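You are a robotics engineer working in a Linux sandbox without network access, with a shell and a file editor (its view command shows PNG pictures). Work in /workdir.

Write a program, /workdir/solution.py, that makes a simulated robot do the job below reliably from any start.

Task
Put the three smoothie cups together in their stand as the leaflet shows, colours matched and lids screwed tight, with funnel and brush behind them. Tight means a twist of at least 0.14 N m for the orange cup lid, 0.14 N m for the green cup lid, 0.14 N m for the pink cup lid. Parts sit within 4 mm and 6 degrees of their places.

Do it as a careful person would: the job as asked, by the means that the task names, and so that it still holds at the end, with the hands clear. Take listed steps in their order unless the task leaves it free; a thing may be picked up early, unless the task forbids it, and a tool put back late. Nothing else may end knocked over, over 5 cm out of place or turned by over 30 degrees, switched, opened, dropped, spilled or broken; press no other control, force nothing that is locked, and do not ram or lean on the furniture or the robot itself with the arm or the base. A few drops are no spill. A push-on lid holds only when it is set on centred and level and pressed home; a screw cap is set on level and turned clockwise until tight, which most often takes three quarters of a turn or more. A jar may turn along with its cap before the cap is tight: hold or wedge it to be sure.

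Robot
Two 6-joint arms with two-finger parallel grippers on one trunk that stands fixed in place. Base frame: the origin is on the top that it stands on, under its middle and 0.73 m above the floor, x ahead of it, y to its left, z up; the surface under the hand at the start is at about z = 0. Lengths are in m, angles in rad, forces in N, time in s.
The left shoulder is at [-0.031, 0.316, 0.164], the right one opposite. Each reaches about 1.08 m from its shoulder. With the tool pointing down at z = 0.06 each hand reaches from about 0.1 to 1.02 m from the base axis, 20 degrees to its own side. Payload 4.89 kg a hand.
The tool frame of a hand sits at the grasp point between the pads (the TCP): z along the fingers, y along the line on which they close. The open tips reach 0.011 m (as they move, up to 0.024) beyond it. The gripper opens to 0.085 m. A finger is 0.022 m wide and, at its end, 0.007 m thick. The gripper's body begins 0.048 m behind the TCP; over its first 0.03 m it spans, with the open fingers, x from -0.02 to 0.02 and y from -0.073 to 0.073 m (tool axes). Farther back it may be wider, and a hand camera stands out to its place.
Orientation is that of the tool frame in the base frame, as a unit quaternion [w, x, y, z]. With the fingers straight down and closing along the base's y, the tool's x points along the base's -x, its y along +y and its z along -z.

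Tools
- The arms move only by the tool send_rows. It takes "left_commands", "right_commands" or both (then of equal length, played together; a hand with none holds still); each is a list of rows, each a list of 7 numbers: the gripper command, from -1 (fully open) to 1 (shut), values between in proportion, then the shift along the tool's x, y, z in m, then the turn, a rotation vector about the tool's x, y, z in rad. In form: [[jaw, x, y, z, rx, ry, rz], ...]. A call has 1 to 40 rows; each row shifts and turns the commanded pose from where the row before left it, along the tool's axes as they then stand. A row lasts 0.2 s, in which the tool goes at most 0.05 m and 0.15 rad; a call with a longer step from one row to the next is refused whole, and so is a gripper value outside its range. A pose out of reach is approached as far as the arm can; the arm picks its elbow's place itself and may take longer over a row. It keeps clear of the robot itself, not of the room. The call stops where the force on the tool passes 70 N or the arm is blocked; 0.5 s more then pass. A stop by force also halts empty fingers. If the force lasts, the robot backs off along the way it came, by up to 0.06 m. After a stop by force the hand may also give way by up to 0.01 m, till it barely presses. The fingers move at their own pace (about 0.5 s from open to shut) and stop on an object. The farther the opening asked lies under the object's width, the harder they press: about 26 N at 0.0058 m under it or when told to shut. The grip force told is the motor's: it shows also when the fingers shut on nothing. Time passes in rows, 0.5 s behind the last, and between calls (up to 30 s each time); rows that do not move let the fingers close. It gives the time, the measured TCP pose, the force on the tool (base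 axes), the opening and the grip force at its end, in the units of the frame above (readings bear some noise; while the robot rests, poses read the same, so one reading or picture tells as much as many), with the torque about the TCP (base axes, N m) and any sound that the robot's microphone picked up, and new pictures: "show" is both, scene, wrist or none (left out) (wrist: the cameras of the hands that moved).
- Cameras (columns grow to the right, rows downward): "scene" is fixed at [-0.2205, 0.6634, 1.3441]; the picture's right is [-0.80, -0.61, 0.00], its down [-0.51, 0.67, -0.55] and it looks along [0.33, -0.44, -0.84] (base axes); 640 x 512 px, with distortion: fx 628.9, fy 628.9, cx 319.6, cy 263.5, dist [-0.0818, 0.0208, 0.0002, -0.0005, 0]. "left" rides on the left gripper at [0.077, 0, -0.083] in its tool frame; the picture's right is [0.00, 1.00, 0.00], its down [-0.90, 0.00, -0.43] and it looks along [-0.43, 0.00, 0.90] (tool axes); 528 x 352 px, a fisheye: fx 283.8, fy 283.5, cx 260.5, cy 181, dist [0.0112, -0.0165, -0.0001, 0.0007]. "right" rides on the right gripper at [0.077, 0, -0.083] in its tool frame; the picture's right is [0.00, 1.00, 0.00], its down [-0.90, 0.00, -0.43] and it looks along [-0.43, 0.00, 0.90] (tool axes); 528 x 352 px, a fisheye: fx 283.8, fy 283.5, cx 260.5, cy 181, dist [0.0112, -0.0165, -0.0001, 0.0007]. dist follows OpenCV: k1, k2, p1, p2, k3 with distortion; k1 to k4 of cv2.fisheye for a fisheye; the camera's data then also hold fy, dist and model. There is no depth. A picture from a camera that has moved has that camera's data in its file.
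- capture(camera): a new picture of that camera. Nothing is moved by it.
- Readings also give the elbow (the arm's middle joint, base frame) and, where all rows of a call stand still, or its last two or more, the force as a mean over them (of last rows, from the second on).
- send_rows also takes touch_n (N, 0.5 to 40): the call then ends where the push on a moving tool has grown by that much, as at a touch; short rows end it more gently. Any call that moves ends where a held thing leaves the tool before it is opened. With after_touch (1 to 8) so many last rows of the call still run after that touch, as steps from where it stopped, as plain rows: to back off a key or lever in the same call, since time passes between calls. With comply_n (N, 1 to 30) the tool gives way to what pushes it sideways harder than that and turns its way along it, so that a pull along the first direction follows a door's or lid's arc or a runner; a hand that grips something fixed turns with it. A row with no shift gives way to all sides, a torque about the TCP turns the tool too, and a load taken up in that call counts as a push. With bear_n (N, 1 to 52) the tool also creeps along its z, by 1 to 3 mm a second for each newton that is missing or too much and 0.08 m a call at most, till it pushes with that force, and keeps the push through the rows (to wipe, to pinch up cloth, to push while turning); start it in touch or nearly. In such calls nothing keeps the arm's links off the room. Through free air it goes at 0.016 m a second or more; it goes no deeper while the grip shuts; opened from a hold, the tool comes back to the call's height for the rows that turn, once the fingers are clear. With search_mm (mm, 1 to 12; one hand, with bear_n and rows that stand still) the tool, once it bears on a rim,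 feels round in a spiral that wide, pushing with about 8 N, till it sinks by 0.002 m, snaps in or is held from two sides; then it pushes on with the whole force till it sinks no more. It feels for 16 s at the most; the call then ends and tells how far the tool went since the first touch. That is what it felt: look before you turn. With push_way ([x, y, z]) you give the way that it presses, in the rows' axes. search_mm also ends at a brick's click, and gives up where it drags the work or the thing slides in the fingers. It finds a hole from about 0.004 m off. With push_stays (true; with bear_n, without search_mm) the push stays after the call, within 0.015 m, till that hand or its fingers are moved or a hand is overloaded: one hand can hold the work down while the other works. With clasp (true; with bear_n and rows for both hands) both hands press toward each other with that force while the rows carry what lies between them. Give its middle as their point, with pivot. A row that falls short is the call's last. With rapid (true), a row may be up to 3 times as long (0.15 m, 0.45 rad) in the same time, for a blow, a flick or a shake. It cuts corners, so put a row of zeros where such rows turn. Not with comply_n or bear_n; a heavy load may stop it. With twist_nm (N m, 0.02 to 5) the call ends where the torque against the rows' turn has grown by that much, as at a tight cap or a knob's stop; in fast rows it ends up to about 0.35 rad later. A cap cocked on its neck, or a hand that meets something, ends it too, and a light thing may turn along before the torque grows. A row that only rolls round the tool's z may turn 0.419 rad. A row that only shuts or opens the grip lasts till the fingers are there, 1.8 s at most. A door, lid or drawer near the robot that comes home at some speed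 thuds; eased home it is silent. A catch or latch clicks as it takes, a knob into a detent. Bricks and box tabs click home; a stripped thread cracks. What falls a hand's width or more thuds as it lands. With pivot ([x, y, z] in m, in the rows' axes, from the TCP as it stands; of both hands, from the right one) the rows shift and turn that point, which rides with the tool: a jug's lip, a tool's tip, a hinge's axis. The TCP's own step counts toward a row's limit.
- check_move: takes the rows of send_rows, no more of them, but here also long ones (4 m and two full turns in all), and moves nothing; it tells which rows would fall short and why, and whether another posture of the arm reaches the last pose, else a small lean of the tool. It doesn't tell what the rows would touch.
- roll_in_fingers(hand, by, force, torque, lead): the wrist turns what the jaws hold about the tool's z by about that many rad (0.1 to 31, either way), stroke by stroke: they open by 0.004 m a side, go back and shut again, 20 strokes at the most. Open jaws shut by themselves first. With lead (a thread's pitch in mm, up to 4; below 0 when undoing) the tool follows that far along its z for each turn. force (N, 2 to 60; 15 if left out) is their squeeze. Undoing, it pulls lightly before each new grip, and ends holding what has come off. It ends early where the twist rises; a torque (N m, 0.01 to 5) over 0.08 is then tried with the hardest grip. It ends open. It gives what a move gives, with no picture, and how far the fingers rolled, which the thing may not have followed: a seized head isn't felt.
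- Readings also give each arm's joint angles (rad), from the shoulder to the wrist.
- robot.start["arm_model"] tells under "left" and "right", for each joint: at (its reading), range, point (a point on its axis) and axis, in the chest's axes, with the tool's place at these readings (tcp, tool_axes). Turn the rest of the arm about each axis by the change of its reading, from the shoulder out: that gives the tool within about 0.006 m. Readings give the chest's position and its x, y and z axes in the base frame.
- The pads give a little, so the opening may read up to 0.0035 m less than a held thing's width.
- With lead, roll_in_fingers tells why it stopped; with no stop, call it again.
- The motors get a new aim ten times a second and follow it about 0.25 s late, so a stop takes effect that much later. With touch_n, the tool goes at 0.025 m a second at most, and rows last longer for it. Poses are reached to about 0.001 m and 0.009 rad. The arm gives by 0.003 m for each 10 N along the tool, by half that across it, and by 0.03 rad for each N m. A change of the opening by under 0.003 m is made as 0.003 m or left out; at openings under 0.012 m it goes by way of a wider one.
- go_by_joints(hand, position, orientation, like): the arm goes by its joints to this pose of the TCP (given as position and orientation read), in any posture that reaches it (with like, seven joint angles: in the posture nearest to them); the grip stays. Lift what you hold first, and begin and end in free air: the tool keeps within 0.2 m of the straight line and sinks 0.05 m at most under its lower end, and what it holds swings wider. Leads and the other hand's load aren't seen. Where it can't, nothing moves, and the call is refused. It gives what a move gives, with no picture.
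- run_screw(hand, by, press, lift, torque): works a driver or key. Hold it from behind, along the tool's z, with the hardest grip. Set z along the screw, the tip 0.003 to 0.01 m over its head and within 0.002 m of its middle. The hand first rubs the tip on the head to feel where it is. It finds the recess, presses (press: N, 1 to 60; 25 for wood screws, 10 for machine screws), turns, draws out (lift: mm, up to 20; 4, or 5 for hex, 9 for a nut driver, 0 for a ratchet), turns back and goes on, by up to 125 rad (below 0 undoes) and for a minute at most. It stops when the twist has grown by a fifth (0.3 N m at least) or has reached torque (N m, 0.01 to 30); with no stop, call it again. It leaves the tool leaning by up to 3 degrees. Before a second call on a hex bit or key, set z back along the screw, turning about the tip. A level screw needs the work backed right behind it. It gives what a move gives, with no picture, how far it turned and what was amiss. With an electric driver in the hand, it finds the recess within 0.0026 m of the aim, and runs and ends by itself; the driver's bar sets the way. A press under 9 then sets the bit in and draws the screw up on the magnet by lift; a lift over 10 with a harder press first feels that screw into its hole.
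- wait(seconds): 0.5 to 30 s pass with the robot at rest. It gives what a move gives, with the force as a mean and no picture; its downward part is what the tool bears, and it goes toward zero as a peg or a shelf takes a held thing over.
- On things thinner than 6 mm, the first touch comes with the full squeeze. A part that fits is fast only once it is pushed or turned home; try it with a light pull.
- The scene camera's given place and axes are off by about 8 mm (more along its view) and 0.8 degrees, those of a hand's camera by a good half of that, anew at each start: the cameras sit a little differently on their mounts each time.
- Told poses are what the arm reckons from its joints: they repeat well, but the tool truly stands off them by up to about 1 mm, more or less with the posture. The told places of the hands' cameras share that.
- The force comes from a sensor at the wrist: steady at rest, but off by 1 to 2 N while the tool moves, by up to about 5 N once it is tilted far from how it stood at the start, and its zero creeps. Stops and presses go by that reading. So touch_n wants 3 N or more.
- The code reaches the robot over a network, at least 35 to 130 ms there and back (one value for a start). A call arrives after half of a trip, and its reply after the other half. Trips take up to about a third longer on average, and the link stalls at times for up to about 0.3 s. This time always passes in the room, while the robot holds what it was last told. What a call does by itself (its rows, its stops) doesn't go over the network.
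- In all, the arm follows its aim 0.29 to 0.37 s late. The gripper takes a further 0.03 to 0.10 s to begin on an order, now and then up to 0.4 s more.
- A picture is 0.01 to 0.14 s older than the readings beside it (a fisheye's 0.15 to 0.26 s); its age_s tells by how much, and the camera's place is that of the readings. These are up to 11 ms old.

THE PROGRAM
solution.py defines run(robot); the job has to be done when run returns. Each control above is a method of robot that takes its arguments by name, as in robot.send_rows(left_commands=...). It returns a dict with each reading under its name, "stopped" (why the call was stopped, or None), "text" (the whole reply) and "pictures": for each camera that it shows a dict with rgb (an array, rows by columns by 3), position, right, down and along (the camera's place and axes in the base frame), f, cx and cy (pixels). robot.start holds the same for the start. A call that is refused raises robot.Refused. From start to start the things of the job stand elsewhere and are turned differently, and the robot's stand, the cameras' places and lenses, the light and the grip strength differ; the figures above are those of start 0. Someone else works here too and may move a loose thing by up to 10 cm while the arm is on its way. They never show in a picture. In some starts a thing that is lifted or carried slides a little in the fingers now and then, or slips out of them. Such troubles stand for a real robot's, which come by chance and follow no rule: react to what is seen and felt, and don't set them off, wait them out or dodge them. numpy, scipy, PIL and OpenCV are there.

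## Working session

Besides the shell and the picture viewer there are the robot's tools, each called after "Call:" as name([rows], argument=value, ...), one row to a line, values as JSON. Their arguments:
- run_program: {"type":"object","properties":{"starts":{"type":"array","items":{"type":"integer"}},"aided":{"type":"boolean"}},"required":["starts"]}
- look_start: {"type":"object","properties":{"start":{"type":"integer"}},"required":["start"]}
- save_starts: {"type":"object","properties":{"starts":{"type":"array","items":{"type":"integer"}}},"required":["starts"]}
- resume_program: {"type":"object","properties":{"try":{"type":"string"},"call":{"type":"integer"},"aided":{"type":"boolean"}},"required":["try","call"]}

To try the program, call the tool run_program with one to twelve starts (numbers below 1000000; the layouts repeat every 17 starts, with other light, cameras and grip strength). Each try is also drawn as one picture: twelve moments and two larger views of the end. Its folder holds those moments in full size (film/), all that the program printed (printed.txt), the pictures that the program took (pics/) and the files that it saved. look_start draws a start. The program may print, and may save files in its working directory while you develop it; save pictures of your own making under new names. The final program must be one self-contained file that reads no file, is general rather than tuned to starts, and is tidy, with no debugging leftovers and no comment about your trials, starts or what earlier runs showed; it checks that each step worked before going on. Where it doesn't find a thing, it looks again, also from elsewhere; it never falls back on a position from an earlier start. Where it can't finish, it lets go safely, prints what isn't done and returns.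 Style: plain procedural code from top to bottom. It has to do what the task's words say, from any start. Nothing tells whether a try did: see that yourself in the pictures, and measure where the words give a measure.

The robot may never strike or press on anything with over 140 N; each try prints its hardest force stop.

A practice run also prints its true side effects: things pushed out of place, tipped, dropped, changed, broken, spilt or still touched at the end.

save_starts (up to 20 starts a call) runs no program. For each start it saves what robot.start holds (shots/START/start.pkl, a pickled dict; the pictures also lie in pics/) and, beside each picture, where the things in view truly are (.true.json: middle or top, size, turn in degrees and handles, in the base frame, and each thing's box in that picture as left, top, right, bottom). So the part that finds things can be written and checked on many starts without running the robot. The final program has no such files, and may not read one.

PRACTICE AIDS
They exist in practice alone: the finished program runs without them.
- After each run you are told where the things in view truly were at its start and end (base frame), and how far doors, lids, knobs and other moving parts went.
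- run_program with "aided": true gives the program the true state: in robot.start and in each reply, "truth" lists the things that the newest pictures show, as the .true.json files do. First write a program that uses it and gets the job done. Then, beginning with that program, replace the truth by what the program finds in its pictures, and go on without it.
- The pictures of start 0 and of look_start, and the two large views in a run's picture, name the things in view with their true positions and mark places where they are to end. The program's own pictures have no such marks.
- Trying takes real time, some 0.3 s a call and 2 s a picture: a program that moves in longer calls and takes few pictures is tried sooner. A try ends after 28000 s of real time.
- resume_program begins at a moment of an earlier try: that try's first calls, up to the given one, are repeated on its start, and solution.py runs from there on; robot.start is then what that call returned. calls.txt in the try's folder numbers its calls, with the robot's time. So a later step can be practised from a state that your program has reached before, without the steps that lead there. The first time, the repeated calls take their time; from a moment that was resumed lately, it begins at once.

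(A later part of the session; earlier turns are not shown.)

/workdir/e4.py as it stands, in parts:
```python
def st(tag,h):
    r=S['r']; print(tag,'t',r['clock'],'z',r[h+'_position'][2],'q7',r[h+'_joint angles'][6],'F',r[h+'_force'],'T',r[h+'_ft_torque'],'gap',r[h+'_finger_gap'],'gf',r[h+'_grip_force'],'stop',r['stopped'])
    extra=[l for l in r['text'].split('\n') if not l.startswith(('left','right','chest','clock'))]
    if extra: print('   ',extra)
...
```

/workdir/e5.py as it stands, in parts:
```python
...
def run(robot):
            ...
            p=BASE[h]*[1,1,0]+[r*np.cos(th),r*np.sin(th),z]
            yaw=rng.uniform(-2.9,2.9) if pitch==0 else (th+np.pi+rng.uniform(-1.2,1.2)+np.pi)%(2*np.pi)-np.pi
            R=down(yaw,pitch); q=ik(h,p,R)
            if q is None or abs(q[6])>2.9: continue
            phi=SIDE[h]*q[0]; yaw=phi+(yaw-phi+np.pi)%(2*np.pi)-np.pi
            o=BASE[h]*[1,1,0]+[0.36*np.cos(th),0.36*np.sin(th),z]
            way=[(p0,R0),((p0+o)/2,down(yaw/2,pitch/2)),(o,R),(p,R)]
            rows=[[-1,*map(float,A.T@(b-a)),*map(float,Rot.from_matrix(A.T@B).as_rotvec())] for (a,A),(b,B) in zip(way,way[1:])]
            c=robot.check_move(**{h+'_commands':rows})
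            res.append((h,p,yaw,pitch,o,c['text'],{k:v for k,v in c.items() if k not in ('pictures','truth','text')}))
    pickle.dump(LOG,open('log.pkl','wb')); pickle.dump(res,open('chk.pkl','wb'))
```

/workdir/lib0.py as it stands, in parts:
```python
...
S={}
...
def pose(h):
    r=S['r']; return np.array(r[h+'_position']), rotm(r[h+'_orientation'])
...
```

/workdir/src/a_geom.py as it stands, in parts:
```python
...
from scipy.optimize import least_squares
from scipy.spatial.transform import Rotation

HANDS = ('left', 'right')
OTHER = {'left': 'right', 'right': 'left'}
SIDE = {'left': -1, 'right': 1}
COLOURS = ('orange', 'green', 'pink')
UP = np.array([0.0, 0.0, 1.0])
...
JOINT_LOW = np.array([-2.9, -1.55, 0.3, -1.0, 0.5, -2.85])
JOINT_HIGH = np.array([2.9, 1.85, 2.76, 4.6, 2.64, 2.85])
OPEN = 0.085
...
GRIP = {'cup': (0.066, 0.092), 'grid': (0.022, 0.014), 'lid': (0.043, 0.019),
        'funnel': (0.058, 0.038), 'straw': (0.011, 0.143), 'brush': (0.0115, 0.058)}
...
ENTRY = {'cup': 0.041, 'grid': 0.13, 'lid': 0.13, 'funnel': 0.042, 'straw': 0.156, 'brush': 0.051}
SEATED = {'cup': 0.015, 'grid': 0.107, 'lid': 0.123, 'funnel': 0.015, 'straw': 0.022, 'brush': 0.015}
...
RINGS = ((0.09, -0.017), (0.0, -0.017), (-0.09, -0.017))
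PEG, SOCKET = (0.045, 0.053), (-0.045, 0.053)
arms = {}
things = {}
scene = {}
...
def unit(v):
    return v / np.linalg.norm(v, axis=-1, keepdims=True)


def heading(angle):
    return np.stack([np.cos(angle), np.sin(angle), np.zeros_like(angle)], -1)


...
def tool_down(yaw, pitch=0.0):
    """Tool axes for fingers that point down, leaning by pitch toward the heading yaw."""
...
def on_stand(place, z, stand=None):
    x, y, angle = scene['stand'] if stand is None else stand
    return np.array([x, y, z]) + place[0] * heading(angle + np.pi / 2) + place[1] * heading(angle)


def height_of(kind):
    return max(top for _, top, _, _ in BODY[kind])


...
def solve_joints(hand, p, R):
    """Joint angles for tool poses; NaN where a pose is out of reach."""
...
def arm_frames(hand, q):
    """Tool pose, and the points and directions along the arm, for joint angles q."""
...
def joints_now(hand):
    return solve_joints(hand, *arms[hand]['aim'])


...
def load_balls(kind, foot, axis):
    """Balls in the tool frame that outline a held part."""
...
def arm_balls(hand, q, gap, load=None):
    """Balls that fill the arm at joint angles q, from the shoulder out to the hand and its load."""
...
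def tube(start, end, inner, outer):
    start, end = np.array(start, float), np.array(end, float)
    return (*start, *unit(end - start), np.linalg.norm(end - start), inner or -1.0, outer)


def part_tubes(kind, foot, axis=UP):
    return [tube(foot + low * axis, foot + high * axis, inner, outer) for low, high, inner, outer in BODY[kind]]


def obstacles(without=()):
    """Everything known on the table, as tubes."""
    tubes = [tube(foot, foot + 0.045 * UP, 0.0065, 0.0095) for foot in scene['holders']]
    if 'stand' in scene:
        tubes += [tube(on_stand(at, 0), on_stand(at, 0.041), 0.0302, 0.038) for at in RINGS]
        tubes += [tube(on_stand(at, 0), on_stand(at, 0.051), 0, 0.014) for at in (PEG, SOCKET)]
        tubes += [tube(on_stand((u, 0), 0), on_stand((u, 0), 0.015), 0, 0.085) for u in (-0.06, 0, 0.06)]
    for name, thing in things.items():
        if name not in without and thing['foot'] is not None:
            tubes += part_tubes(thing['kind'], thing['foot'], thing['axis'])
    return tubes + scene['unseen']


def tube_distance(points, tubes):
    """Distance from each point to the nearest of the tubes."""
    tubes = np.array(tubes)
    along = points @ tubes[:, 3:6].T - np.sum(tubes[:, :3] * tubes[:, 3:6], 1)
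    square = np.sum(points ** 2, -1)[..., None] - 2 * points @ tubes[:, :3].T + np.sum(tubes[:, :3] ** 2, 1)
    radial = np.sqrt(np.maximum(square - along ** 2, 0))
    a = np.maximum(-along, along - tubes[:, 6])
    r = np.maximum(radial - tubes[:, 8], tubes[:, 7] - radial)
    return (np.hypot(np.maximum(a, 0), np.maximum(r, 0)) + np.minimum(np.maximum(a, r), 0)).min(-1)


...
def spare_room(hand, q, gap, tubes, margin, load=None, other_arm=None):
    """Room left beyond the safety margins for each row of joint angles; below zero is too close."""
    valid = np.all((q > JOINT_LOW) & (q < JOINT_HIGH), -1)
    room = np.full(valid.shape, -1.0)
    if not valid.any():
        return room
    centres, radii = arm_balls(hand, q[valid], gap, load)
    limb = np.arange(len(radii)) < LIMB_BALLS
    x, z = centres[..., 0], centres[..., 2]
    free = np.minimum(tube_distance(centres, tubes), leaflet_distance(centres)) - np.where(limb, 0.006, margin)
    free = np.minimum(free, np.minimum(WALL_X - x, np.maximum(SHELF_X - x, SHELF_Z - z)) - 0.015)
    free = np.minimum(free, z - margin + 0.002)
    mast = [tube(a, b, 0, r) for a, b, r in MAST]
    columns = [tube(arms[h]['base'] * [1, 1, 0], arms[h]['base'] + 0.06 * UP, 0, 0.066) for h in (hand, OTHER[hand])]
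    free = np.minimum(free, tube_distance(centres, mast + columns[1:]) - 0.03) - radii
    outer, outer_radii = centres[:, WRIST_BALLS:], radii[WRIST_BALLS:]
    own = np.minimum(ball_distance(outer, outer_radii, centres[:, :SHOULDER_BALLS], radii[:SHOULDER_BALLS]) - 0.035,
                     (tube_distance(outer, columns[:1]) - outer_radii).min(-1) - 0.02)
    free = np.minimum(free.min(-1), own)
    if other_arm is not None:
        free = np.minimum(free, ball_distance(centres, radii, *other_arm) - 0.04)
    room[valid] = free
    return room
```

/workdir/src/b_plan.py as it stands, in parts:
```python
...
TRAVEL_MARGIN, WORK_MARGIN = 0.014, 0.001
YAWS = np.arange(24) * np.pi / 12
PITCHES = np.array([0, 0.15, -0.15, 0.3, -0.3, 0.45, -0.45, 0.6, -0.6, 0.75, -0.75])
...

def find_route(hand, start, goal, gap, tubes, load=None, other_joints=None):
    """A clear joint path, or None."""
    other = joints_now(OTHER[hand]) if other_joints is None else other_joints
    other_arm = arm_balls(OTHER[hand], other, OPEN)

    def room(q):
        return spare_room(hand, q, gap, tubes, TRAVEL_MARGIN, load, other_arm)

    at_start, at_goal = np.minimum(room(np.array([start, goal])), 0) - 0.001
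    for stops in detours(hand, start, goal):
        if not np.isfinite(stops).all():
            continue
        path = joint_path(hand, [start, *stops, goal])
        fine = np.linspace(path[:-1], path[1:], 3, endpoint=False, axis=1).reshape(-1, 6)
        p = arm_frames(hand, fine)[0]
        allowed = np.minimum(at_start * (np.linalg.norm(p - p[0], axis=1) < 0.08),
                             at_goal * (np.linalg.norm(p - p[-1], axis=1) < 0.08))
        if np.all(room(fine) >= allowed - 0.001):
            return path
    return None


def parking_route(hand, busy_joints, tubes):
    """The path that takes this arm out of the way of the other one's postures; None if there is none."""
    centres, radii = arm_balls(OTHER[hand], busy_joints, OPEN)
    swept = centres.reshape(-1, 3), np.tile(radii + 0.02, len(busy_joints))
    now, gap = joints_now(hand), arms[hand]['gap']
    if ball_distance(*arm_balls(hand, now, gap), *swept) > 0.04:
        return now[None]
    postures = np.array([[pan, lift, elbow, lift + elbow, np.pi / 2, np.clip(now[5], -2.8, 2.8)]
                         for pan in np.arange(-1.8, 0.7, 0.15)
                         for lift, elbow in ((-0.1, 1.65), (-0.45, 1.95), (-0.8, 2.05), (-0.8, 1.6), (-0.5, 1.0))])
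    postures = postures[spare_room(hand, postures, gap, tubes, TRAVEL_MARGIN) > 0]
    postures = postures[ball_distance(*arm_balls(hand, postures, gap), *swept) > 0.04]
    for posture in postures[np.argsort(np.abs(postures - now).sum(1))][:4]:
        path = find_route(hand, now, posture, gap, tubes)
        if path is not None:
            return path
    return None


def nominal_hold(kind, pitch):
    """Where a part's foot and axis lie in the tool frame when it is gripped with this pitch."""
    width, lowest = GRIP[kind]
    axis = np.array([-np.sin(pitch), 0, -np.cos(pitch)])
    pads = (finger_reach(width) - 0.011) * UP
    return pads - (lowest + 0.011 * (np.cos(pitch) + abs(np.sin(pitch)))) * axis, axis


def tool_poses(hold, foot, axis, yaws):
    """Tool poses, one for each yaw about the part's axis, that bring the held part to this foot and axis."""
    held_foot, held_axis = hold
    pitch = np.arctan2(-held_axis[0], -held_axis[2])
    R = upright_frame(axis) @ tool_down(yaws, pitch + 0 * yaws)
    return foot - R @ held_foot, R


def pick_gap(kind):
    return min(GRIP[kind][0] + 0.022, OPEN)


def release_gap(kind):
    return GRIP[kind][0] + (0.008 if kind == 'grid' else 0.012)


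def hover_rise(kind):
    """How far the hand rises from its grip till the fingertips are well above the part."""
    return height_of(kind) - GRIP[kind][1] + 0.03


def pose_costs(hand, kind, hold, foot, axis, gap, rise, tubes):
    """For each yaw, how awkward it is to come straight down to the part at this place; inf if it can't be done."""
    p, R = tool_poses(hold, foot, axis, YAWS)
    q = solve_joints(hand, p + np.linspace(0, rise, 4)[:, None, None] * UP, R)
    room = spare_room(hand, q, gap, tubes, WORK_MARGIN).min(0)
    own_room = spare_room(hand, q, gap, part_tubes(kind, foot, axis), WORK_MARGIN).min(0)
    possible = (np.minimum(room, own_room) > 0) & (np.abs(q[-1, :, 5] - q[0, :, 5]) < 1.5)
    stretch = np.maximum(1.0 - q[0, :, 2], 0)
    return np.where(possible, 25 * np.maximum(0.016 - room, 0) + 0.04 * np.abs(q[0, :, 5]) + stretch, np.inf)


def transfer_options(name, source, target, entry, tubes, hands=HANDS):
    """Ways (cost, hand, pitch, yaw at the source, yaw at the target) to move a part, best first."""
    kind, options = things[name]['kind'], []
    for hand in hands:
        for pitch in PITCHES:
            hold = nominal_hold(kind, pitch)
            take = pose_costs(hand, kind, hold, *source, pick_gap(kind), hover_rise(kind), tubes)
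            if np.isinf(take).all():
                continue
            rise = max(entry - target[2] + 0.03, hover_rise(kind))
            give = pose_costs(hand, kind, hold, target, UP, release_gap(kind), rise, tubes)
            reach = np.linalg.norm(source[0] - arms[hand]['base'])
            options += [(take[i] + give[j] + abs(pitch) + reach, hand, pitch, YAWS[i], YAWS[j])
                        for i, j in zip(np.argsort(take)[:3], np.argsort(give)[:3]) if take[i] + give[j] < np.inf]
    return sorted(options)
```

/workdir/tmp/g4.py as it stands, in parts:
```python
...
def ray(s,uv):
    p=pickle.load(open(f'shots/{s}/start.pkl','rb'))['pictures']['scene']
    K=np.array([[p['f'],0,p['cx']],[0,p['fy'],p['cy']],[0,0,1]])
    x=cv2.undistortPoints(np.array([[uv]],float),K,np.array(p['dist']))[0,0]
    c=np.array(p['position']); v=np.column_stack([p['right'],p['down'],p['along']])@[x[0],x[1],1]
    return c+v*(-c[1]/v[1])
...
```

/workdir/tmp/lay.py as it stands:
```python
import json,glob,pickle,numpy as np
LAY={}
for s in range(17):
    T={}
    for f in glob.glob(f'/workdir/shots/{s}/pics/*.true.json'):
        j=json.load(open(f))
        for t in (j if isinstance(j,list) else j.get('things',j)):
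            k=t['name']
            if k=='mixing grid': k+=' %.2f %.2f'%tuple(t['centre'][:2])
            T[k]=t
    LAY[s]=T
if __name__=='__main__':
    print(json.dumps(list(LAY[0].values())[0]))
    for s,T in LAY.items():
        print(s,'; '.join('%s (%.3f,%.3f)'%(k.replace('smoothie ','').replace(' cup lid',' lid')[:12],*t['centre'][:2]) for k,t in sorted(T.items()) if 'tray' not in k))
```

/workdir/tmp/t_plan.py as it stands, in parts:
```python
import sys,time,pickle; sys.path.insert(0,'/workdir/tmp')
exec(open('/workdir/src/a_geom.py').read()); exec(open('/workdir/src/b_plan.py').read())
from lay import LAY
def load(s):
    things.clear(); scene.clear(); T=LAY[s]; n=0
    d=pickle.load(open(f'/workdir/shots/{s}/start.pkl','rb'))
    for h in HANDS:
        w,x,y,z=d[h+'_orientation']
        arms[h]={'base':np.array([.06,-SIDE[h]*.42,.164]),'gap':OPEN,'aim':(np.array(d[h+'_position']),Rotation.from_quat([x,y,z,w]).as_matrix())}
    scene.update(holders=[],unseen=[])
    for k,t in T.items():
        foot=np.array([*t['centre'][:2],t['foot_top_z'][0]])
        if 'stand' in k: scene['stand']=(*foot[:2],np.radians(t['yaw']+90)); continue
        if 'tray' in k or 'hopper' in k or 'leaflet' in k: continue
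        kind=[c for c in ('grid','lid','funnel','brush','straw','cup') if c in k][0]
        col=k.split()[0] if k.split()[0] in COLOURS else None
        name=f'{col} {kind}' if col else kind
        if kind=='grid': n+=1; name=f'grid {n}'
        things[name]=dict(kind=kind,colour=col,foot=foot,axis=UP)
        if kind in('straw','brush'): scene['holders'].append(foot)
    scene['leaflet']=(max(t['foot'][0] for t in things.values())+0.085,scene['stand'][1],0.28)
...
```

```bash
cd /workdir; python3 - <<'E'
s=open('src/b_plan.py').read()
s=s.replace('''def find_route(hand, start, goal, gap, tubes, load=None, other_joints=None):
    """A clear joint path, or None."""
    other = joints_now(OTHER[hand]) if other_joints is None else other_joints
    other_arm = arm_balls(OTHER[hand], other, OPEN)
''','''def find_route(hand, start, goal, gap, tubes, load=None, alone=False):
    """A clear joint path, or None. With alone, the other arm is taken to be out of the way."""
    other_arm = None if alone else arm_balls(OTHER[hand], joints_now(OTHER[hand]), OPEN)
''')
s=s.replace('''def parking_route(''','''def pan_range(hand, tubes, pan):
    """How far the shoulder can swing either way from this pan before its housing meets something."""
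    pans = np.arange(-2.9, 2.9, 0.02)
    housing = arms[hand]['base'] + 0.158 * SIDE[hand] * np.cross(UP, heading(SIDE[hand] * pans))
    blocked = pans[(tube_distance(housing, tubes) < 0.066) & (np.abs(pans - pan) > 0.1)]
    return blocked[blocked < pan].max(initial=-np.pi), blocked[blocked > pan].min(initial=np.pi)


def parking_route(''')
s=s.replace('''    postures = postures[spare_room(hand, postures, gap, tubes, TRAVEL_MARGIN) > 0]
''','''    low, high = pan_range(hand, tubes, now[0])
    postures = postures[(postures[:, 0] > low) & (postures[:, 0] < high)]
    postures = postures[spare_room(hand, postures, gap, tubes, TRAVEL_MARGIN) > 0]
''')
s=s.replace('''def pose_costs(hand, kind, hold, foot, axis, gap, rise, tubes):''','''def seat_rise(kind, target, entry):
    """How far above its place a part is brought before it is lowered."""
    return entry - target[2] + 0.02


def pose_costs(hand, kind, hold, foot, axis, gap, rise, tubes, pans):''')
s=s.replace('''    possible = (np.minimum(room, own_room) > 0) & (np.abs(q[-1, :, 5] - q[0, :, 5]) < 1.5)
''','''    possible = (np.minimum(room, own_room) > 0) & (np.abs(q[-1, :, 5] - q[0, :, 5]) < 1.5)
    possible &= (q[0, :, 0] > pans[0]) & (q[0, :, 0] < pans[1])
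''')
s=s[:s.index('def transfer_options')]+'''def transfer_options(name, target, entry, tubes, pan=None):
    """Ways (cost, hand, pitch, yaw at the part, yaw at the target) to move a part, best first."""
    kind, foot, axis = (things[name][key] for key in ('kind', 'foot', 'axis'))
    options = []
    for hand in HANDS:
        pans = pan_range(hand, tubes, joints_now(hand)[0] if pan is None else pan)
        for pitch in PITCHES:
            hold = nominal_hold(kind, pitch)
            take = pose_costs(hand, kind, hold, foot, axis, pick_gap(kind), hover_rise(kind), tubes, pans)
            if np.isinf(take).all():
                continue
            rise = max(seat_rise(kind, target, entry), hover_rise(kind))
            give = pose_costs(hand, kind, hold, target, UP, release_gap(kind), rise, tubes, pans)
            effort = abs(pitch) + np.linalg.norm(foot - arms[hand]['base'])
            options += [(take[i] + give[j] + effort, hand, pitch, YAWS[i], YAWS[j])
                        for i, j in zip(np.argsort(take)[:3], np.argsort(give)[:3]) if take[i] + give[j] < np.inf]
    return sorted(options)


def pull_rise(kind):
    """How far a part is lifted straight up before it is carried off."""
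    return 0.06 if kind in ('straw', 'brush') else 0.03


def plan_transfer(name, target, entry):
    """The best way to move a part for which there are clear paths, with the other arm's way aside."""
    kind, foot, axis = (things[name][key] for key in ('kind', 'foot', 'axis'))
    tubes = obstacles([name])
    for _, hand, pitch, take_yaw, give_yaw in transfer_options(name, target, entry, tubes)[:15]:
        hold = nominal_hold(kind, pitch)
        p, R = tool_poses(hold, foot, axis, take_yaw)
        hover, low, lifted = solve_joints(hand, p + np.outer([hover_rise(kind), 0, pull_rise(kind)], UP), R)
        p, R = tool_poses(hold, target, UP, give_yaw)
        above, seated = solve_joints(hand, p + np.outer([seat_rise(kind, target, entry), 0], UP), R)
        approach = find_route(hand, joints_now(hand), hover, pick_gap(kind), obstacles(), alone=True)
        if approach is None:
            continue
        carry = find_route(hand, lifted, above, GRIP[kind][0], tubes, load_balls(kind, *hold), alone=True)
        if carry is None:
            continue
        aside = parking_route(OTHER[hand], np.vstack([approach[::2], carry[::2], hover, low, above, seated]), obstacles())
        if aside is not None:
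            return dict(hand=hand, hold=hold, take_yaw=take_yaw, give_yaw=give_yaw, aside=aside)
    return None
'''
open('src/b_plan.py','w').write(s)
E
cat > src/c_move.py <<'E'


# ---------------------------------------------------------------- moving

def take_readings(reply):
    for hand in HANDS:
        w, x, y, z = reply[hand + '_orientation']
        arms[hand].update(pose=(np.array(reply[hand + '_position']), Rotation.from_quat([x, y, z, w]).as_matrix()),
                          opening=reply[hand + '_finger_gap'], force=np.array(reply[hand + '_force']),
                          torque=np.array(reply[hand + '_ft_torque']))


def send(robot, hand, poses, show=None, **options):
    """Leads the tool through these poses, one row each. Returns the last reply."""
    arm = arms[hand]
    poses = list(poses) + list(poses[-1:]) * (3 if show else 0)
    for first in range(0, len(poses), 40):
        chunk = [arm['aim']] + poses[first:first + 40]
        jaw = 1 - 2 * arm['gap'] / OPEN
        rows = [[jaw, *(R0.T @ (p1 - p0)), *Rotation.from_matrix(R0.T @ R1).as_rotvec()]
                for (p0, R0), (p1, R1) in zip(chunk, chunk[1:])]
        if show and first + 40 >= len(poses):
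            options['show'] = show
        reply = robot.send_rows(**{hand + '_commands': np.array(rows).tolist()}, **options)
        take_readings(reply)
        if reply['stopped']:
            arm['aim'] = arm['pose']
            if "row's line" in reply['stopped']:
                way = unit(chunk[-1][0] - chunk[0][0])
                arm['aim'] = chunk[0][0] + way * ((arm['pose'][0] - chunk[0][0]) @ way), chunk[-1][1]
            break
        arm['aim'] = chunk[-1]
    return reply


def straight(hand, p, R=None, step=0.025):
    """Poses on the straight line from the tool's aim to this pose."""
    p0, R0 = arms[hand]['aim']
    turn = Rotation.from_matrix(R0.T @ (R0 if R is None else R)).as_rotvec()
    rows = int(max(np.linalg.norm(p - p0) / step, np.linalg.norm(turn) / 0.12)) + 1
    return [(p0 + t * (p - p0), R0 @ Rotation.from_rotvec(t * turn).as_matrix()) for t in np.arange(1, rows + 1) / rows]


def follow(robot, hand, path, show=None):
    p, R, _ = arm_frames(hand, path)
    return send(robot, hand, list(zip(p, R)), show)


def set_gap(robot, hand, gap, show=None):
    arms[hand]['gap'] = gap
    return send(robot, hand, [arms[hand]['aim']] * 2, show)


def rise_by(robot, hand, height, show=None):
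    return send(robot, hand, straight(hand, arms[hand]['aim'][0] + height * UP), show)


def step_aside(robot, hand, path):
    if len(path) > 1:
        follow(robot, hand, path)


def go_and_look(robot, hand, p, R):
    """Takes the empty hand to a pose, the other arm making way first, and returns its view; None if it can't."""
    goal, tubes = solve_joints(hand, p, R), obstacles()
    if spare_room(hand, goal[None], arms[hand]['gap'], tubes, TRAVEL_MARGIN)[0] < 0:
        return None
    path = find_route(hand, joints_now(hand), goal, arms[hand]['gap'], tubes, alone=True)
    aside = None if path is None else parking_route(OTHER[hand], np.vstack([path[::2], goal]), tubes)
    if aside is None:
        return None
    step_aside(robot, OTHER[hand], aside)
    return view_of(robot, hand, follow(robot, hand, path, 'wrist'))
E
cat > src/dev_aided.py <<'E'

import pickle, time
LOG=[]; TAG=['']; LAST={}
MOUNT = Rotation.from_rotvec([0,-np.arcsin(0.43),0]).as_matrix()@np.array([[0,-1,0],[1,0,0],[0,0,1.]])
CAMERA_AT=np.array([0.077,0,-0.083])
def view_of(robot, hand, reply):
    pic=reply['pictures'].get(hand) if reply.get('pictures') else None
    if pic is None or reply['stopped']:
        take_readings(robot.wait(seconds=0.5)); reply=robot.capture(camera=hand); pic=reply['pictures'][hand]
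    d={k:v for k,v in pic.items() if k!='rgb'}; d['png']=cv2.imencode('.png',pic['rgb'])[1]
    LOG.append(dict(hand=hand,tag=TAG[0],pic=d,pose=arms[hand]['pose'],aim=arms[hand]['aim'],opening=arms[hand]['opening'],truth=reply.get('truth'),
        other=arms[OTHER[hand]]['pose'],things={k:dict(v) for k,v in things.items()},held=arms[hand].get('held')))
    use_truth(reply.get('truth') or [])
    return LOG[-1]
def use_truth(truth):
    grids=[]
    for t in truth:
        k=t['name']; foot=np.array([*t['centre'][:2],t['foot_top_z'][0]])
        if 'stand' in k: scene['stand']=(*foot[:2],np.radians(t['yaw']+90)); continue
        if 'leaflet' in k: scene['leaflet']=(foot[0]-0.105,foot[1],0.22); continue
        kinds=[c for c in ('grid','lid','funnel','brush','straw','cup') if c in k]
        if 'tray' in k or not kinds: continue
        kind=kinds[0]; col=k.split()[0] if k.split()[0] in COLOURS else None
        name=f'{col} {kind}' if col else kind
        if kind=='grid':
            old=[n for n in things if n.startswith('grid')]
            held=[a['held'] for a in arms.values() if a.get('held') in old]
            d=[np.linalg.norm(things[n]['foot']-foot) for n in old]
            if old and min(d)<0.02: name=old[int(np.argmin(d))]
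            elif held: name=held[0]
            elif len(old)<3: name=f'grid {len(old)+1}'
            else: grids.append((t,foot)); continue
        if name not in things and kind in('straw','brush'): scene['holders'].append(foot)
        things[name]=dict(kind=kind,colour=col,foot=foot,axis=UP,tilt=t['tilt'],centre=np.array(t['centre']),stamp=len(LOG))
    for t,foot in grids:
        old=[n for n in things if n.startswith('grid') and things[n]['stamp']!=len(LOG)]
        if old:
            name=min(old,key=lambda n:np.linalg.norm(things[n]['foot']-foot))
            things[name]=dict(kind='grid',colour=None,foot=foot,axis=UP,tilt=t['tilt'],centre=np.array(t['centre']),stamp=len(LOG))
def camera_pose(point,yaw,pitch,distance):
    R=tool_down(yaw,pitch)
    return point-R@(CAMERA_AT+distance*MOUNT[:,2]),R
def survey(robot):
    scene['unseen']=[tube((0.45,y,0),(0.45,y,0.19),0,0.3) for y in np.arange(-0.6,0.81,0.1)]
    for hand in HANDS:
        m=-SIDE[hand]
        for p,yaw,pitch in (((0.40,m*0.24,0.35),0,-0.6),((0.36,m*0.25,0.36),m*1.57,-0.2),((0.38,m*0.2,0.34),-m*1.3,-0.2)):
            TAG[0]='survey'
            print('survey',hand,go_and_look(robot,hand,np.array(p),tool_down(yaw,pitch)) is not None)
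    scene['unseen']=[]
    for hand in HANDS[::-1]:
        m=-SIDE[hand]
        for yaw,at in ((-m*2.6,(0.03,0)),(-m*0.7,(-0.03,0)),(m*1.2,(0.0,0))):
            TAG[0]='calib'
            for pitch,dist in ((-0.15,0.24),(-0.15,0.28),(0,0.33),(-0.3,0.33)):
                v=go_and_look(robot,hand,*camera_pose(on_stand(at,0.03),yaw,pitch,dist))
                if v: break
            print('calib',hand,yaw,pitch,dist,v is not None)
def state(tag,hand,reply=None):
    a=arms[hand]
    print('  ',tag,'p',a['pose'][0].round(4),'err',((a['pose'][0]-a['aim'][0])*1000).round(1),'F',a['force'],'Tz',a['torque'][2],'gap',a['opening'],(reply or {}).get('clock'),((reply or {}).get('stopped') or '')[:110], [l for l in (reply or {}).get('text','').split('\n') if 'sound' in l or 'heard' in l])
def in_hand(hand,name):
    p,R=arms[hand]['pose']; t=things[name]
    return R.T@(t['centre']-p)
def take(robot,name,plan):
    hand,hold=plan['hand'],plan['hold']; kind=things[name]['kind']; arm=arms[hand]
    step_aside(robot,OTHER[hand],plan['aside'])
    foot=things[name]['foot']
    p,R=tool_poses(hold,foot,UP,plan['take_yaw'])
    path=find_route(hand,joints_now(hand),solve_joints(hand,p+hover_rise(kind)*UP,R),pick_gap(kind),obstacles())
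    if path is None: print('no approach'); return False
    arm['gap']=pick_gap(kind); TAG[0]='hover '+name
    r=follow(robot,hand,path,'wrist'); view_of(robot,hand,r); state('hover',hand,r)
    if np.linalg.norm(things[name]['foot']-foot)>0.006: print('MOVED',name,foot,things[name]['foot']); return False
    if things[name]['tilt']>10: print('TOPPLED'); raise StopIteration
    foot=things[name]['foot']
    p,R=tool_poses(hold,foot,UP,plan['take_yaw'])
    r=send(robot,hand,straight(hand,p+hover_rise(kind)*UP)); r=send(robot,hand,straight(hand,p,step=0.015)); state('down',hand,r)
    TAG[0]='grip '+name; r=set_gap(robot,hand,0,'wrist'); arm['held']=name; view_of(robot,hand,r); state('grip',hand,r)
    if abs(arm['opening']-GRIP[kind][0])>0.004:
        print('MISSED',name,things[name]); arm['held']=None; set_gap(robot,hand,pick_gap(kind)); view_of(robot,hand,rise_by(robot,hand,hover_rise(kind),'wrist')); return False
    plan['c0']=in_hand(hand,name); print('   in hand',plan['c0'].round(4),'nominal',(hold[0]+hold[1]*height_of(kind)/2).round(4))
    r=rise_by(robot,hand,pull_rise(kind)); state('lift',hand,r)
    if r['stopped']:
        print('LOST at lift'); lost(robot,hand,name); return False
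    return True
def lost(robot,hand,name):
    TAG[0]='lost '+name
    view_of(robot,hand,set_gap(robot,hand,OPEN if things[name]['kind']=='cup' else pick_gap(things[name]['kind']),'wrist'))
    r=robot.capture(camera='scene'); use_truth(r['truth']); print('   lost',name,things[name]); arms[hand]['held']=None
    view_of(robot,hand,rise_by(robot,hand,max(0,0.3-arms[hand]['aim'][0][2]),'wrist')); print('   lost',name,things[name])
def put(robot,name,plan,where,entry):
    hand,hold=plan['hand'],plan['hold']; kind=things[name]['kind']; arm=arms[hand]
    target=where(); p,R=tool_poses(hold,target,UP,plan['give_yaw']); rise=seat_rise(kind,target,entry)
    path=find_route(hand,joints_now(hand),solve_joints(hand,p+rise*UP,R),GRIP[kind][0],obstacles([name]),load_balls(kind,*hold))
    if path is None: print('no carry'); raise StopIteration
    TAG[0]='above '+name; r=follow(robot,hand,path,'wrist'); state('above',hand,r)
    if r['stopped']: print('LOST in carry'); lost(robot,hand,name); return False
    view_of(robot,hand,r)
    c=in_hand(hand,name); print('   slide mm',((c-plan['c0'])*1000).round(1),'tilt',things[name]['tilt'])
    if np.linalg.norm(c-plan['c0'])>0.002 or things[name]['tilt']>1: print('SLID',name)
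    hold=(np.array([c[0],0,c[2]])-hold[1]*height_of(kind)/2,hold[1])
    target=where(); p,R=tool_poses(hold,target,UP,plan['give_yaw'])
    r=send(robot,hand,straight(hand,p+(rise-0.012)*UP)); state('near',hand,r)
    r=send(robot,hand,straight(hand,p-0.006*UP,step=0.005),touch_n=5); state('touch',hand,r)
    left=arm['pose'][0][2]-p[2]; print('   short by',round(left,4))
    if left>0.004:
        print('RIM',name); TAG[0]='rim '+name; view_of(robot,hand,r); print('   ',things[name],target)
        r=robot.send_rows(**{hand+'_commands':[[1,0,0,0,0,0,0]]*3},bear_n=6,search_mm=5,push_way=list(map(float,-hold[1]))); take_readings(r); arm['aim']=arm['pose']; state('search',hand,r); print(r['text'][-400:])
        r=send(robot,hand,straight(hand,np.array([*arm['aim'][0][:2],p[2]-0.006]),step=0.005),touch_n=5); state('touch',hand,r)
        print('   short by',round(arm['pose'][0][2]-p[2],4))
    set_gap(robot,hand,release_gap(kind)); TAG[0]='placed '+name
    r=rise_by(robot,hand,hover_rise(kind),'wrist'); view_of(robot,hand,r); arm['held']=None
    print('   placed',name,'off mm',((things[name]['foot']-target)*1000).round(1),'tilt',things[name]['tilt'])
    return True
def move_part(robot,name,where,entry):
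    for attempt in range(5):
        t0=time.time(); plan=plan_transfer(name,where(),entry)
        print(name,'plan',plan and (plan['hand'],plan['hold'][1].round(2),round(plan['take_yaw'],2),round(plan['give_yaw'],2),len(plan['aside'])),'%.1fs'%(time.time()-t0))
        if plan is None: return None
        if take(robot,name,plan) and put(robot,name,plan,where,entry): return plan['hand']
    return None
def screw(robot,name,hand):
    arm=arms[hand]; tubes=obstacles([name]); total=0
    for stroke in range(5):
        foot=things[name]['foot']; hold=nominal_hold('lid',0.0)
        p=foot-tool_down(0.0)@hold[0]-0.002*UP
        q=solve_joints(hand,p+0.035*UP,tool_down(0.0)); q[5]=-2.8*SIDE[hand]
        path=find_route(hand,joints_now(hand),q,0.06,obstacles())
        if path is None: print('no screw route'); return
        arm['gap']=0.06; TAG[0]='screw '+name; view_of(robot,hand,follow(robot,hand,path,'wrist'))
        foot=things[name]['foot']; p=foot-tool_down(0.0)@hold[0]-0.002*UP
        send(robot,hand,straight(hand,p,step=0.012)); r=set_gap(robot,hand,0); state('knob',hand,r)
        f0=arm['force'][2]
        for i in range(5):
            miss=35-(arm['force'][2]-f0)
            if miss<5: break
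            r=send(robot,hand,straight(hand,arm['aim'][0]-miss*0.0003*UP,step=0.005)); state('press',hand,r)
        p,R=arm['aim']; q0=solve_joints(hand,*arm['pose'])[5]
        poses=[(p-a*0.004/6.283*UP,R@Rotation.from_rotvec([0,0,a]).as_matrix()) for a in np.arange(1,38)*0.15]
        r=send(robot,hand,poses,twist_nm=0.22); turned=SIDE[hand]*(solve_joints(hand,*arm['pose'])[5]-q0); total+=turned
        state('stroke %.2f total %.2f'%(turned,total),hand,r)
        tight=bool(r['stopped'])
        if tight:
            for k in range(2):
                for i in range(5):
                    miss=38-(arm['force'][2]-f0)
                    if miss<5: break
                    r=send(robot,hand,straight(hand,arm['aim'][0]-miss*0.0003*UP,step=0.005)); state('press',hand,r)
                p,R=arm['aim']; q0=solve_joints(hand,*arm['pose'])[5]
                if SIDE[hand]*q0>2.4: break
                poses=[(p,R@Rotation.from_rotvec([0,0,a]).as_matrix()) for a in np.arange(1,16)*0.035]
                r=send(robot,hand,poses,twist_nm=0.22); turned=SIDE[hand]*(solve_joints(hand,*arm['pose'])[5]-q0); state('retest %.2f'%turned,hand,r)
                if turned<0.2: break
        send(robot,hand,straight(hand,arm['pose'][0]+0.0005*UP,step=0.005))
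        set_gap(robot,hand,0.06); TAG[0]='screwed '+name; r=rise_by(robot,hand,0.035,'wrist'); view_of(robot,hand,r)
        print('   ',[(t['name'][:18],t['centre'],t['yaw'],t['foot_top_z']) for t in LOG[-1]['truth'] if t['name'].startswith(name.split()[0]) and 'straw' not in t['name'] or 'stand' in t['name']])
        if tight: return
def run(robot):
    try: job(robot)
    except StopIteration: print('ABORT')
    finally: pickle.dump(LOG,open('log.pkl','wb'))
def job(robot):
    for hand in HANDS:
        arms[hand]={'base':np.array(robot.start['chest position'])+robot.start['arm_model'][hand]['point'][0],'gap':OPEN}
    take_readings(robot.start)
    for hand in HANDS: arms[hand]['aim']=arms[hand]['pose']
    scene.update(holders=[],unseen=[],leaflet=(0.44,0.1,0.4))
    survey(robot)
    print(sorted(things))
    ring=dict(zip(COLOURS,RINGS)); spots=[things[n]['foot'] for n in ('funnel','green cup','pink cup')]
    def seat(name,at): return move_part(robot,name,lambda:on_stand(at,SEATED[things[name]['kind']]),ENTRY[things[name]['kind']])
    seat('funnel',PEG); seat('brush',SOCKET)
    grids=[n for n in things if n.startswith('grid')]
    for c in COLOURS[::-1]:
        if c=='orange':
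            later=part_tubes('cup',on_stand(ring[c],0.015))
            for g in grids:
                if not transfer_options(g,on_stand(RINGS[1],0.107),0.13,obstacles([g,'orange cup'])+later,pan=0.3):
                    print('STAGE',g); old=things[g]['foot']
                    for s in spots:
                        things[g]['foot']=s; ok=transfer_options(g,on_stand(RINGS[1],0.107),0.13,obstacles([g,'orange cup'])+later,pan=0.3); things[g]['foot']=old
                        if ok and move_part(robot,g,lambda:s,s[2]+0.002): spots=[x for x in spots if x is not s]; break
        seat(c+' cup',ring[c])
    for g,at in zip(grids,RINGS): seat(g,at)
    for c in COLOURS:
        hand=seat(c+' lid',ring[c])
        if hand: screw(robot,c+' lid',hand)
    for c in COLOURS: hand=seat(c+' straw',ring[c])
    rise_by(robot,hand,0.08)
E
cat > tmp/fake.py <<'E'
import sys,time,pickle,io,contextlib; sys.path.insert(0,'/workdir/tmp')
src=''.join(open('/workdir/src/'+f).read() for f in ('a_geom.py','b_plan.py','c_move.py','dev_aided.py'))
from lay import LAY
import copy
def one(s):
    G={}; exec(src,G); np=G['np']; Rotation=G['Rotation']
    class Robot:
        def __init__(S):
            S.start=pickle.load(open(f'/workdir/shots/{s}/start.pkl','rb')); S.T=copy.deepcopy(list(LAY[s].values())); S.P={}; S.gap={}; S.held={}; S.rows=0; S.calls=0; S.pics=0
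            for h in ('left','right'):
                w,x,y,z=S.start[h+'_orientation']; S.P[h]=(np.array(S.start[h+'_position']),Rotation.from_quat([x,y,z,w]).as_matrix()); S.gap[h]=0.085; S.held[h]=None
            S.F=0
        def reply(S,stop=None,pic=None):
            r={'stopped':stop,'text':'','clock':S.rows*0.2+S.calls*0.6,'truth':S.T,'pictures':{}}; S.calls+=1
            if pic: r['pictures'][pic]={'rgb':np.zeros((2,2,3),np.uint8)}; S.pics+=1
            for h in S.P:
                x,y,z,w=Rotation.from_matrix(S.P[h][1]).as_quat(); r.update({h+'_position':S.P[h][0],h+'_orientation':[w,x,y,z],h+'_finger_gap':S.gap[h],h+'_force':[0,0,0],h+'_ft_torque':[0,0,0]})
            return r
        def wait(S,seconds): return S.reply()
        def capture(S,camera): return S.reply(pic=camera)
        def send_rows(S,show=None,touch_n=None,twist_nm=None,**k):
            h='left' if 'left_commands' in k else 'right'; rows=k[h+'_commands']; assert len(rows)<=40
            for r in rows:
                assert np.linalg.norm(r[1:4])<=0.05 and np.linalg.norm(r[4:])<=0.1501,r
                p,R=S.P[h]; S.P[h]=(p+R@r[1:4],R@Rotation.from_rotvec(r[4:]).as_matrix()); S.rows+=1
            if touch_n: S.P[h]=(S.P[h][0]+[0,0,0.006],S.P[h][1])
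            p,R=S.P[h]; g=0.085*(1-rows[-1][0])/2
            if g==0 and S.held[h] is None:
                t=min([t for t in S.T if 'tray' not in t['name'] and 'stand' not in t['name']],key=lambda t:np.linalg.norm(np.array([*t['centre'][:2],t['foot_top_z'][1]-(0.07 if 'brush' in t['name'] else 0)])-p))
                kind=[c for c in ('grid','lid','funnel','brush','straw','cup') if c in t['name']][0]
                S.held[h]=(t,R.T@(np.array(t['centre'])-p),t['foot_top_z'][0]>0.1 and kind=='lid'); S.gap[h]=G['GRIP'][kind][0]
            if S.held[h] and not S.held[h][2]:
                t,c,_=S.held[h]; c=p+R@c; dz=c[2]-t['centre'][2]; t['centre']=list(c); t['foot_top_z']=[z+dz for z in t['foot_top_z']]
            if g>0: S.held[h]=None; S.gap[h]=g
            return S.reply('touch' if touch_n or twist_nm else None,h if show else None)
    robot=Robot(); out=io.StringIO(); t0=time.time()
    with contextlib.redirect_stdout(out):
        try: G['job'](robot)
        except StopIteration: print('ABORT')
    L=out.getvalue().split('\n')
    print(s,'%.0fs'%(time.time()-t0),'rows',robot.rows,'calls',robot.calls,'pics',robot.pics,[l for l in L if any(w in l for w in ('None','False','ABORT','STAGE','no ','MISS')) and not l.startswith('  ')])
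    return L
if __name__=='__main__':
    for s in map(int,sys.argv[1:]):
        L=one(s)
    if len(sys.argv)==2: print('\n'.join(l for l in L if not l.startswith('  ')))
E
export OMP_NUM_THREADS=1; python3 tmp/fake.py 0
```

```text
Traceback (most recent call last):
  File "/workdir/tmp/fake.py", line 45, in <module>
    L=one(s)
  File "/workdir/tmp/fake.py", line 38, in one
    try: G['job'](robot)
         ~~~~~~~~^^^^^^^
  File "<string>", line 684, in job
  File "<string>", line 476, in rise_by
KeyError: None
```

```bash
cd /workdir; export OMP_NUM_THREADS=1; sed -i 's/^    rise_by(robot,hand,0.08)/    if hand: rise_by(robot,hand,0.08)/' src/dev_aided.py; python3 tmp/fake.py 0
```

```text
0 146s rows 1006 calls 124 pics 50 ['green lid plan None 47.5s', 'pink lid plan None 44.9s', 'orange straw plan None 21.6s', 'green straw plan None 12.7s', 'pink straw plan None 12.7s']
survey left True
survey left True
survey left True
survey right True
survey right True
survey right True
calib right 2.6 -0.15 0.24 True
calib right 0.7 -0.15 0.24 True
calib right -1.2 -0.15 0.24 True
calib left -2.6 -0.15 0.24 True
calib left -0.7 -0.15 0.24 True
calib left 1.2 -0.15 0.24 True
['brush', 'funnel', 'green cup', 'green lid', 'green straw', 'grid 1', 'grid 2', 'grid 3', 'orange cup', 'orange lid', 'orange straw', 'pink cup', 'pink lid', 'pink straw']
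funnel plan ('left', array([ 0.15,  0.  , -0.99]), np.float64(5.76), np.float64(5.76), 1) 0.4s
brush plan ('right', array([ 0.56,  0.  , -0.83]), np.float64(0.0), np.float64(0.79), 12) 0.5s
pink cup plan ('left', array([-0.,  0., -1.]), np.float64(0.52), np.float64(5.76), 10) 0.9s
green cup plan ('left', array([-0.,  0., -1.]), np.float64(0.52), np.float64(5.5), 1) 0.5s
orange cup plan ('left', array([-0.,  0., -1.]), np.float64(0.26), np.float64(5.5), 1) 0.4s
grid 1 plan ('left', array([-0.,  0., -1.]), np.float64(1.05), np.float64(5.76), 1) 0.3s
grid 2 plan ('left', array([-0.43,  0.  , -0.9 ]), np.float64(1.83), np.float64(5.76), 1) 0.4s
grid 3 plan ('left', array([-0.,  0., -1.]), np.float64(0.52), np.float64(5.5), 1) 0.5s
orange lid plan ('right', array([-0.,  0., -1.]), np.float64(6.02), np.float64(1.05), 11) 0.8s
green lid plan None 47.5s
pink lid plan None 44.9s
orange straw plan None 21.6s
green straw plan None 12.7s
pink straw plan None 12.7s
```

```bash
cd /workdir; export OMP_NUM_THREADS=1; cat > tmp/dbg.py <<'E'
import sys; sys.path.insert(0,'/workdir/tmp')
import fake
fake.src=fake.src.replace("        if plan is None: return None","        if plan is None: raise StopIteration").replace("    for attempt in range(5):\n        t0=time","    if name=='green lid':\n        print('DBG',[(h,joints_now(h).round(2),arms[h]['aim'][0].round(3),spare_room(h,joints_now(h)[None],0.06,obstacles(),0.014)) for h in HANDS],things['orange lid']); raise StopIteration\n    for attempt in range(5):\n        t0=time")
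L=fake.one(0); print('\n'.join(L[-25:]))
E
python3 tmp/dbg.py
```

```text
0 7s rows 1006 calls 124 pics 50 ['ABORT']
   grip p [ 0.308  -0.351   0.0466] err [ 0.  0. -0.] F [0 0 0] Tz 0 gap 0.043 230.4  []
   in hand [-0.     -0.      0.0226] nominal [0.     0.     0.0226]
   lift p [ 0.308  -0.351   0.0766] err [ 0.  0. -0.] F [0 0 0] Tz 0 gap 0.043 231.4  []
   above p [0.2623 0.188  0.1916] err [-0.  0.  0.] F [0 0 0] Tz 0 gap 0.043 238.8  []
   slide mm [ 0. -0. -0.] tilt 0
   near p [0.2623 0.188  0.1796] err [-0.  0.  0.] F [0 0 0] Tz 0 gap 0.043 239.60000000000002  []
   touch p [0.2623 0.188  0.1646] err [0. 0. 0.] F [0 0 0] Tz 0 gap 0.043 241.20000000000002 touch []
   short by 0.0
   placed orange lid off mm [0. 0. 0.] tilt 0
   knob p [0.2623 0.188  0.1626] err [0. 0. 0.] F [0 0 0] Tz 0 gap 0.043 251.60000000000002  []
   press p [0.2623 0.188  0.1521] err [0. 0. 0.] F [0 0 0] Tz 0 gap 0.043 252.8  []
   press p [0.2623 0.188  0.1416] err [0. 0. 0.] F [0 0 0] Tz 0 gap 0.043 254.0  []
   press p [0.2623 0.188  0.1311] err [0. 0. 0.] F [0 0 0] Tz 0 gap 0.043 255.2  []
   press p [0.2623 0.188  0.1206] err [0. 0. 0.] F [0 0 0] Tz 0 gap 0.043 256.40000000000003  []
   press p [0.2623 0.188  0.1101] err [0. 0. 0.] F [0 0 0] Tz 0 gap 0.043 257.6  []
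   stroke 5.55 total 5.55 p [0.2623 0.188  0.1065] err [0. 0. 0.] F [0 0 0] Tz 0 gap 0.043 265.6 touch []
   press p [0.2623 0.188  0.0951] err [0. 0. 0.] F [0 0 0] Tz 0 gap 0.043 266.8  []
   press p [0.2623 0.188  0.0837] err [0. 0. 0.] F [0 0 0] Tz 0 gap 0.043 268.0  []
   press p [0.2623 0.188  0.0723] err [0. 0. 0.] F [0 0 0] Tz 0 gap 0.043 269.2  []
   press p [0.2623 0.188  0.0609] err [ 0.  0. -0.] F [0 0 0] Tz 0 gap 0.043 270.4  []
   press p [0.2623 0.188  0.0495] err [ 0.  0. -0.] F [0 0 0] Tz 0 gap 0.043 271.6  []
    [('smoothie cup stand', [0.284, 0.099, 0.026], -87.0, [0.0, 0.051]), ('orange smoothie cu', [np.float64(0.26231306184730696), np.float64(0.1879869468717814), np.float64(0.07249999999999998)], -90.0, [np.float64(0.014499999999999978), np.float64(0.12949999999999995)]), ('orange cup lid', [np.float64(0.2623130618473074), np.float64(0.18798694687178197), np.float64(0.14200000000000015)], -96.0, [np.float64(0.12300000000000014), np.float64(0.16100000000000014)])]
DBG [('left', array([ 0.15, -0.1 ,  1.65,  1.55,  1.57,  0.02]), array([0.484, 0.22 , 0.353]), array([0.04087166])), ('right', array([1.04, 0.48, 1.66, 2.15, 1.57, 2.75]), array([0.262, 0.188, 0.085]), array([-0.03579375]))] {'kind': 'lid', 'colour': 'orange', 'foot': array([0.26231306, 0.18798695, 0.123     ]), 'axis': array([0., 0., 1.]), 'tilt': 0, 'centre': array([0.26231306, 0.18798695, 0.142     ]), 'stamp': 50}
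ABORT
```

```bash
cd /workdir; export OMP_NUM_THREADS=1; python3 - <<'E'
s=open('tmp/fake.py').read()
s=s.replace("h+'_force':[0,0,0]","h+'_force':[0,0,40 if S.held[h] and S.held[h][2] and S.P[h][0][2]<0.16 else 0]")
open('tmp/fake.py','w').write(s)
E
(python3 tmp/fake.py 0 1 2 3 4 5 6 7 8 > tmp/f1.txt 2>&1 & python3 tmp/fake.py 9 10 11 12 13 14 15 16 > tmp/f2.txt 2>&1; wait); cat tmp/f1.txt tmp/f2.txt
```

```text
0 9s rows 1551 calls 183 pics 74 []
1 10s rows 1513 calls 179 pics 71 ['survey left False', 'survey left False', 'survey left False']
2 11s rows 1506 calls 179 pics 71 ['survey right False', 'survey right False', 'survey right False']
3 10s rows 1508 calls 179 pics 72 ['survey right False', 'survey right False']
4 9s rows 1482 calls 180 pics 71 ['survey left False', 'survey left False', 'survey left False']
5 10s rows 1587 calls 183 pics 74 []
6 10s rows 1494 calls 180 pics 71 ['survey left False', 'survey left False', 'survey left False']
7 9s rows 1476 calls 182 pics 71 ['survey left False', 'survey left False', 'survey left False']
8 9s rows 1541 calls 184 pics 74 []
9 10s rows 1511 calls 181 pics 71 ['survey left False', 'survey left False', 'survey left False']
10 28s rows 1536 calls 184 pics 72 ['survey left False', 'survey left False']
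11 9s rows 1469 calls 181 pics 71 ['survey left False', 'survey left False', 'survey left False']
12 9s rows 1480 calls 182 pics 71 ['survey left False', 'survey left False', 'survey left False']
13 11s rows 1499 calls 180 pics 71 ['survey left False', 'survey left False', 'survey left False']
14 11s rows 1650 calls 201 pics 79 ['survey left False', 'survey left False', 'survey left False', 'STAGE grid 1', 'STAGE grid 2']
15 9s rows 1525 calls 181 pics 71 ['survey left False', 'survey left False', 'survey left False']
16 8s rows 1590 calls 181 pics 74 []
```

```bash
cd /workdir; export OMP_NUM_THREADS=1; python3 - <<'E'
s=open('src/a_geom.py').read()
s=s.replace("    return tubes + scene['unseen']\n","    return tubes\n")
s=s.replace("    tubes = np.array(tubes)\n    along","    if not tubes:\n        return np.ones(points.shape[:-1])\n    tubes = np.array(tubes)\n    along")
s=s.replace("valid = np.all((q > JOINT_LOW) & (q < JOINT_HIGH), -1)","valid = np.all((q > JOINT_LOW) & (q < JOINT_HIGH), -1) & (q[..., 0] > arms[hand]['least_pan'])")
s=s.replace("free = np.minimum(free, z - margin + 0.002)","free = np.minimum(free, z - np.where(limb, 0, scene['floor']) - margin + 0.002)")
open('src/a_geom.py','w').write(s)
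s=open('src/dev_aided.py').read()
s=s.replace("    scene['unseen']=[tube((0.45,y,0),(0.45,y,0.19),0,0.3) for y in np.arange(-0.6,0.81,0.1)]\n","    scene['floor']=0.19\n    for hand in HANDS: arms[hand]['least_pan']=min(joints_now(hand)[0],0)-0.1\n")
s=s.replace("    scene['unseen']=[]\n","    scene['floor']=0\n    for hand in HANDS: arms[hand]['least_pan']=-np.pi\n")
open('src/dev_aided.py','w').write(s)
E
(python3 tmp/fake.py 0 1 2 3 4 5 6 7 8 > tmp/f1.txt 2>&1 & python3 tmp/fake.py 9 10 11 12 13 14 15 16 > tmp/f2.txt 2>&1; wait); cat tmp/f1.txt tmp/f2.txt; cat src/a_geom.py src/b_plan.py src/c_move.py src/dev_aided.py > solution.py
```

```text
0 9s rows 1551 calls 183 pics 74 []
1 9s rows 1569 calls 183 pics 74 []
2 9s rows 1551 calls 182 pics 74 []
3 9s rows 1547 calls 181 pics 74 []
4 8s rows 1524 calls 183 pics 74 []
5 10s rows 1587 calls 183 pics 74 []
6 9s rows 1558 calls 184 pics 74 []
7 7s rows 1530 calls 184 pics 74 []
8 9s rows 1535 calls 184 pics 74 []
9 8s rows 1568 calls 185 pics 74 []
10 27s rows 1576 calls 186 pics 74 []
11 8s rows 1525 calls 183 pics 74 []
12 8s rows 1533 calls 184 pics 74 []
13 10s rows 1554 calls 184 pics 74 []
14 9s rows 1685 calls 204 pics 82 ['STAGE grid 1', 'STAGE grid 2']
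15 8s rows 1576 calls 183 pics 74 []
16 8s rows 1590 calls 181 pics 74 []
```

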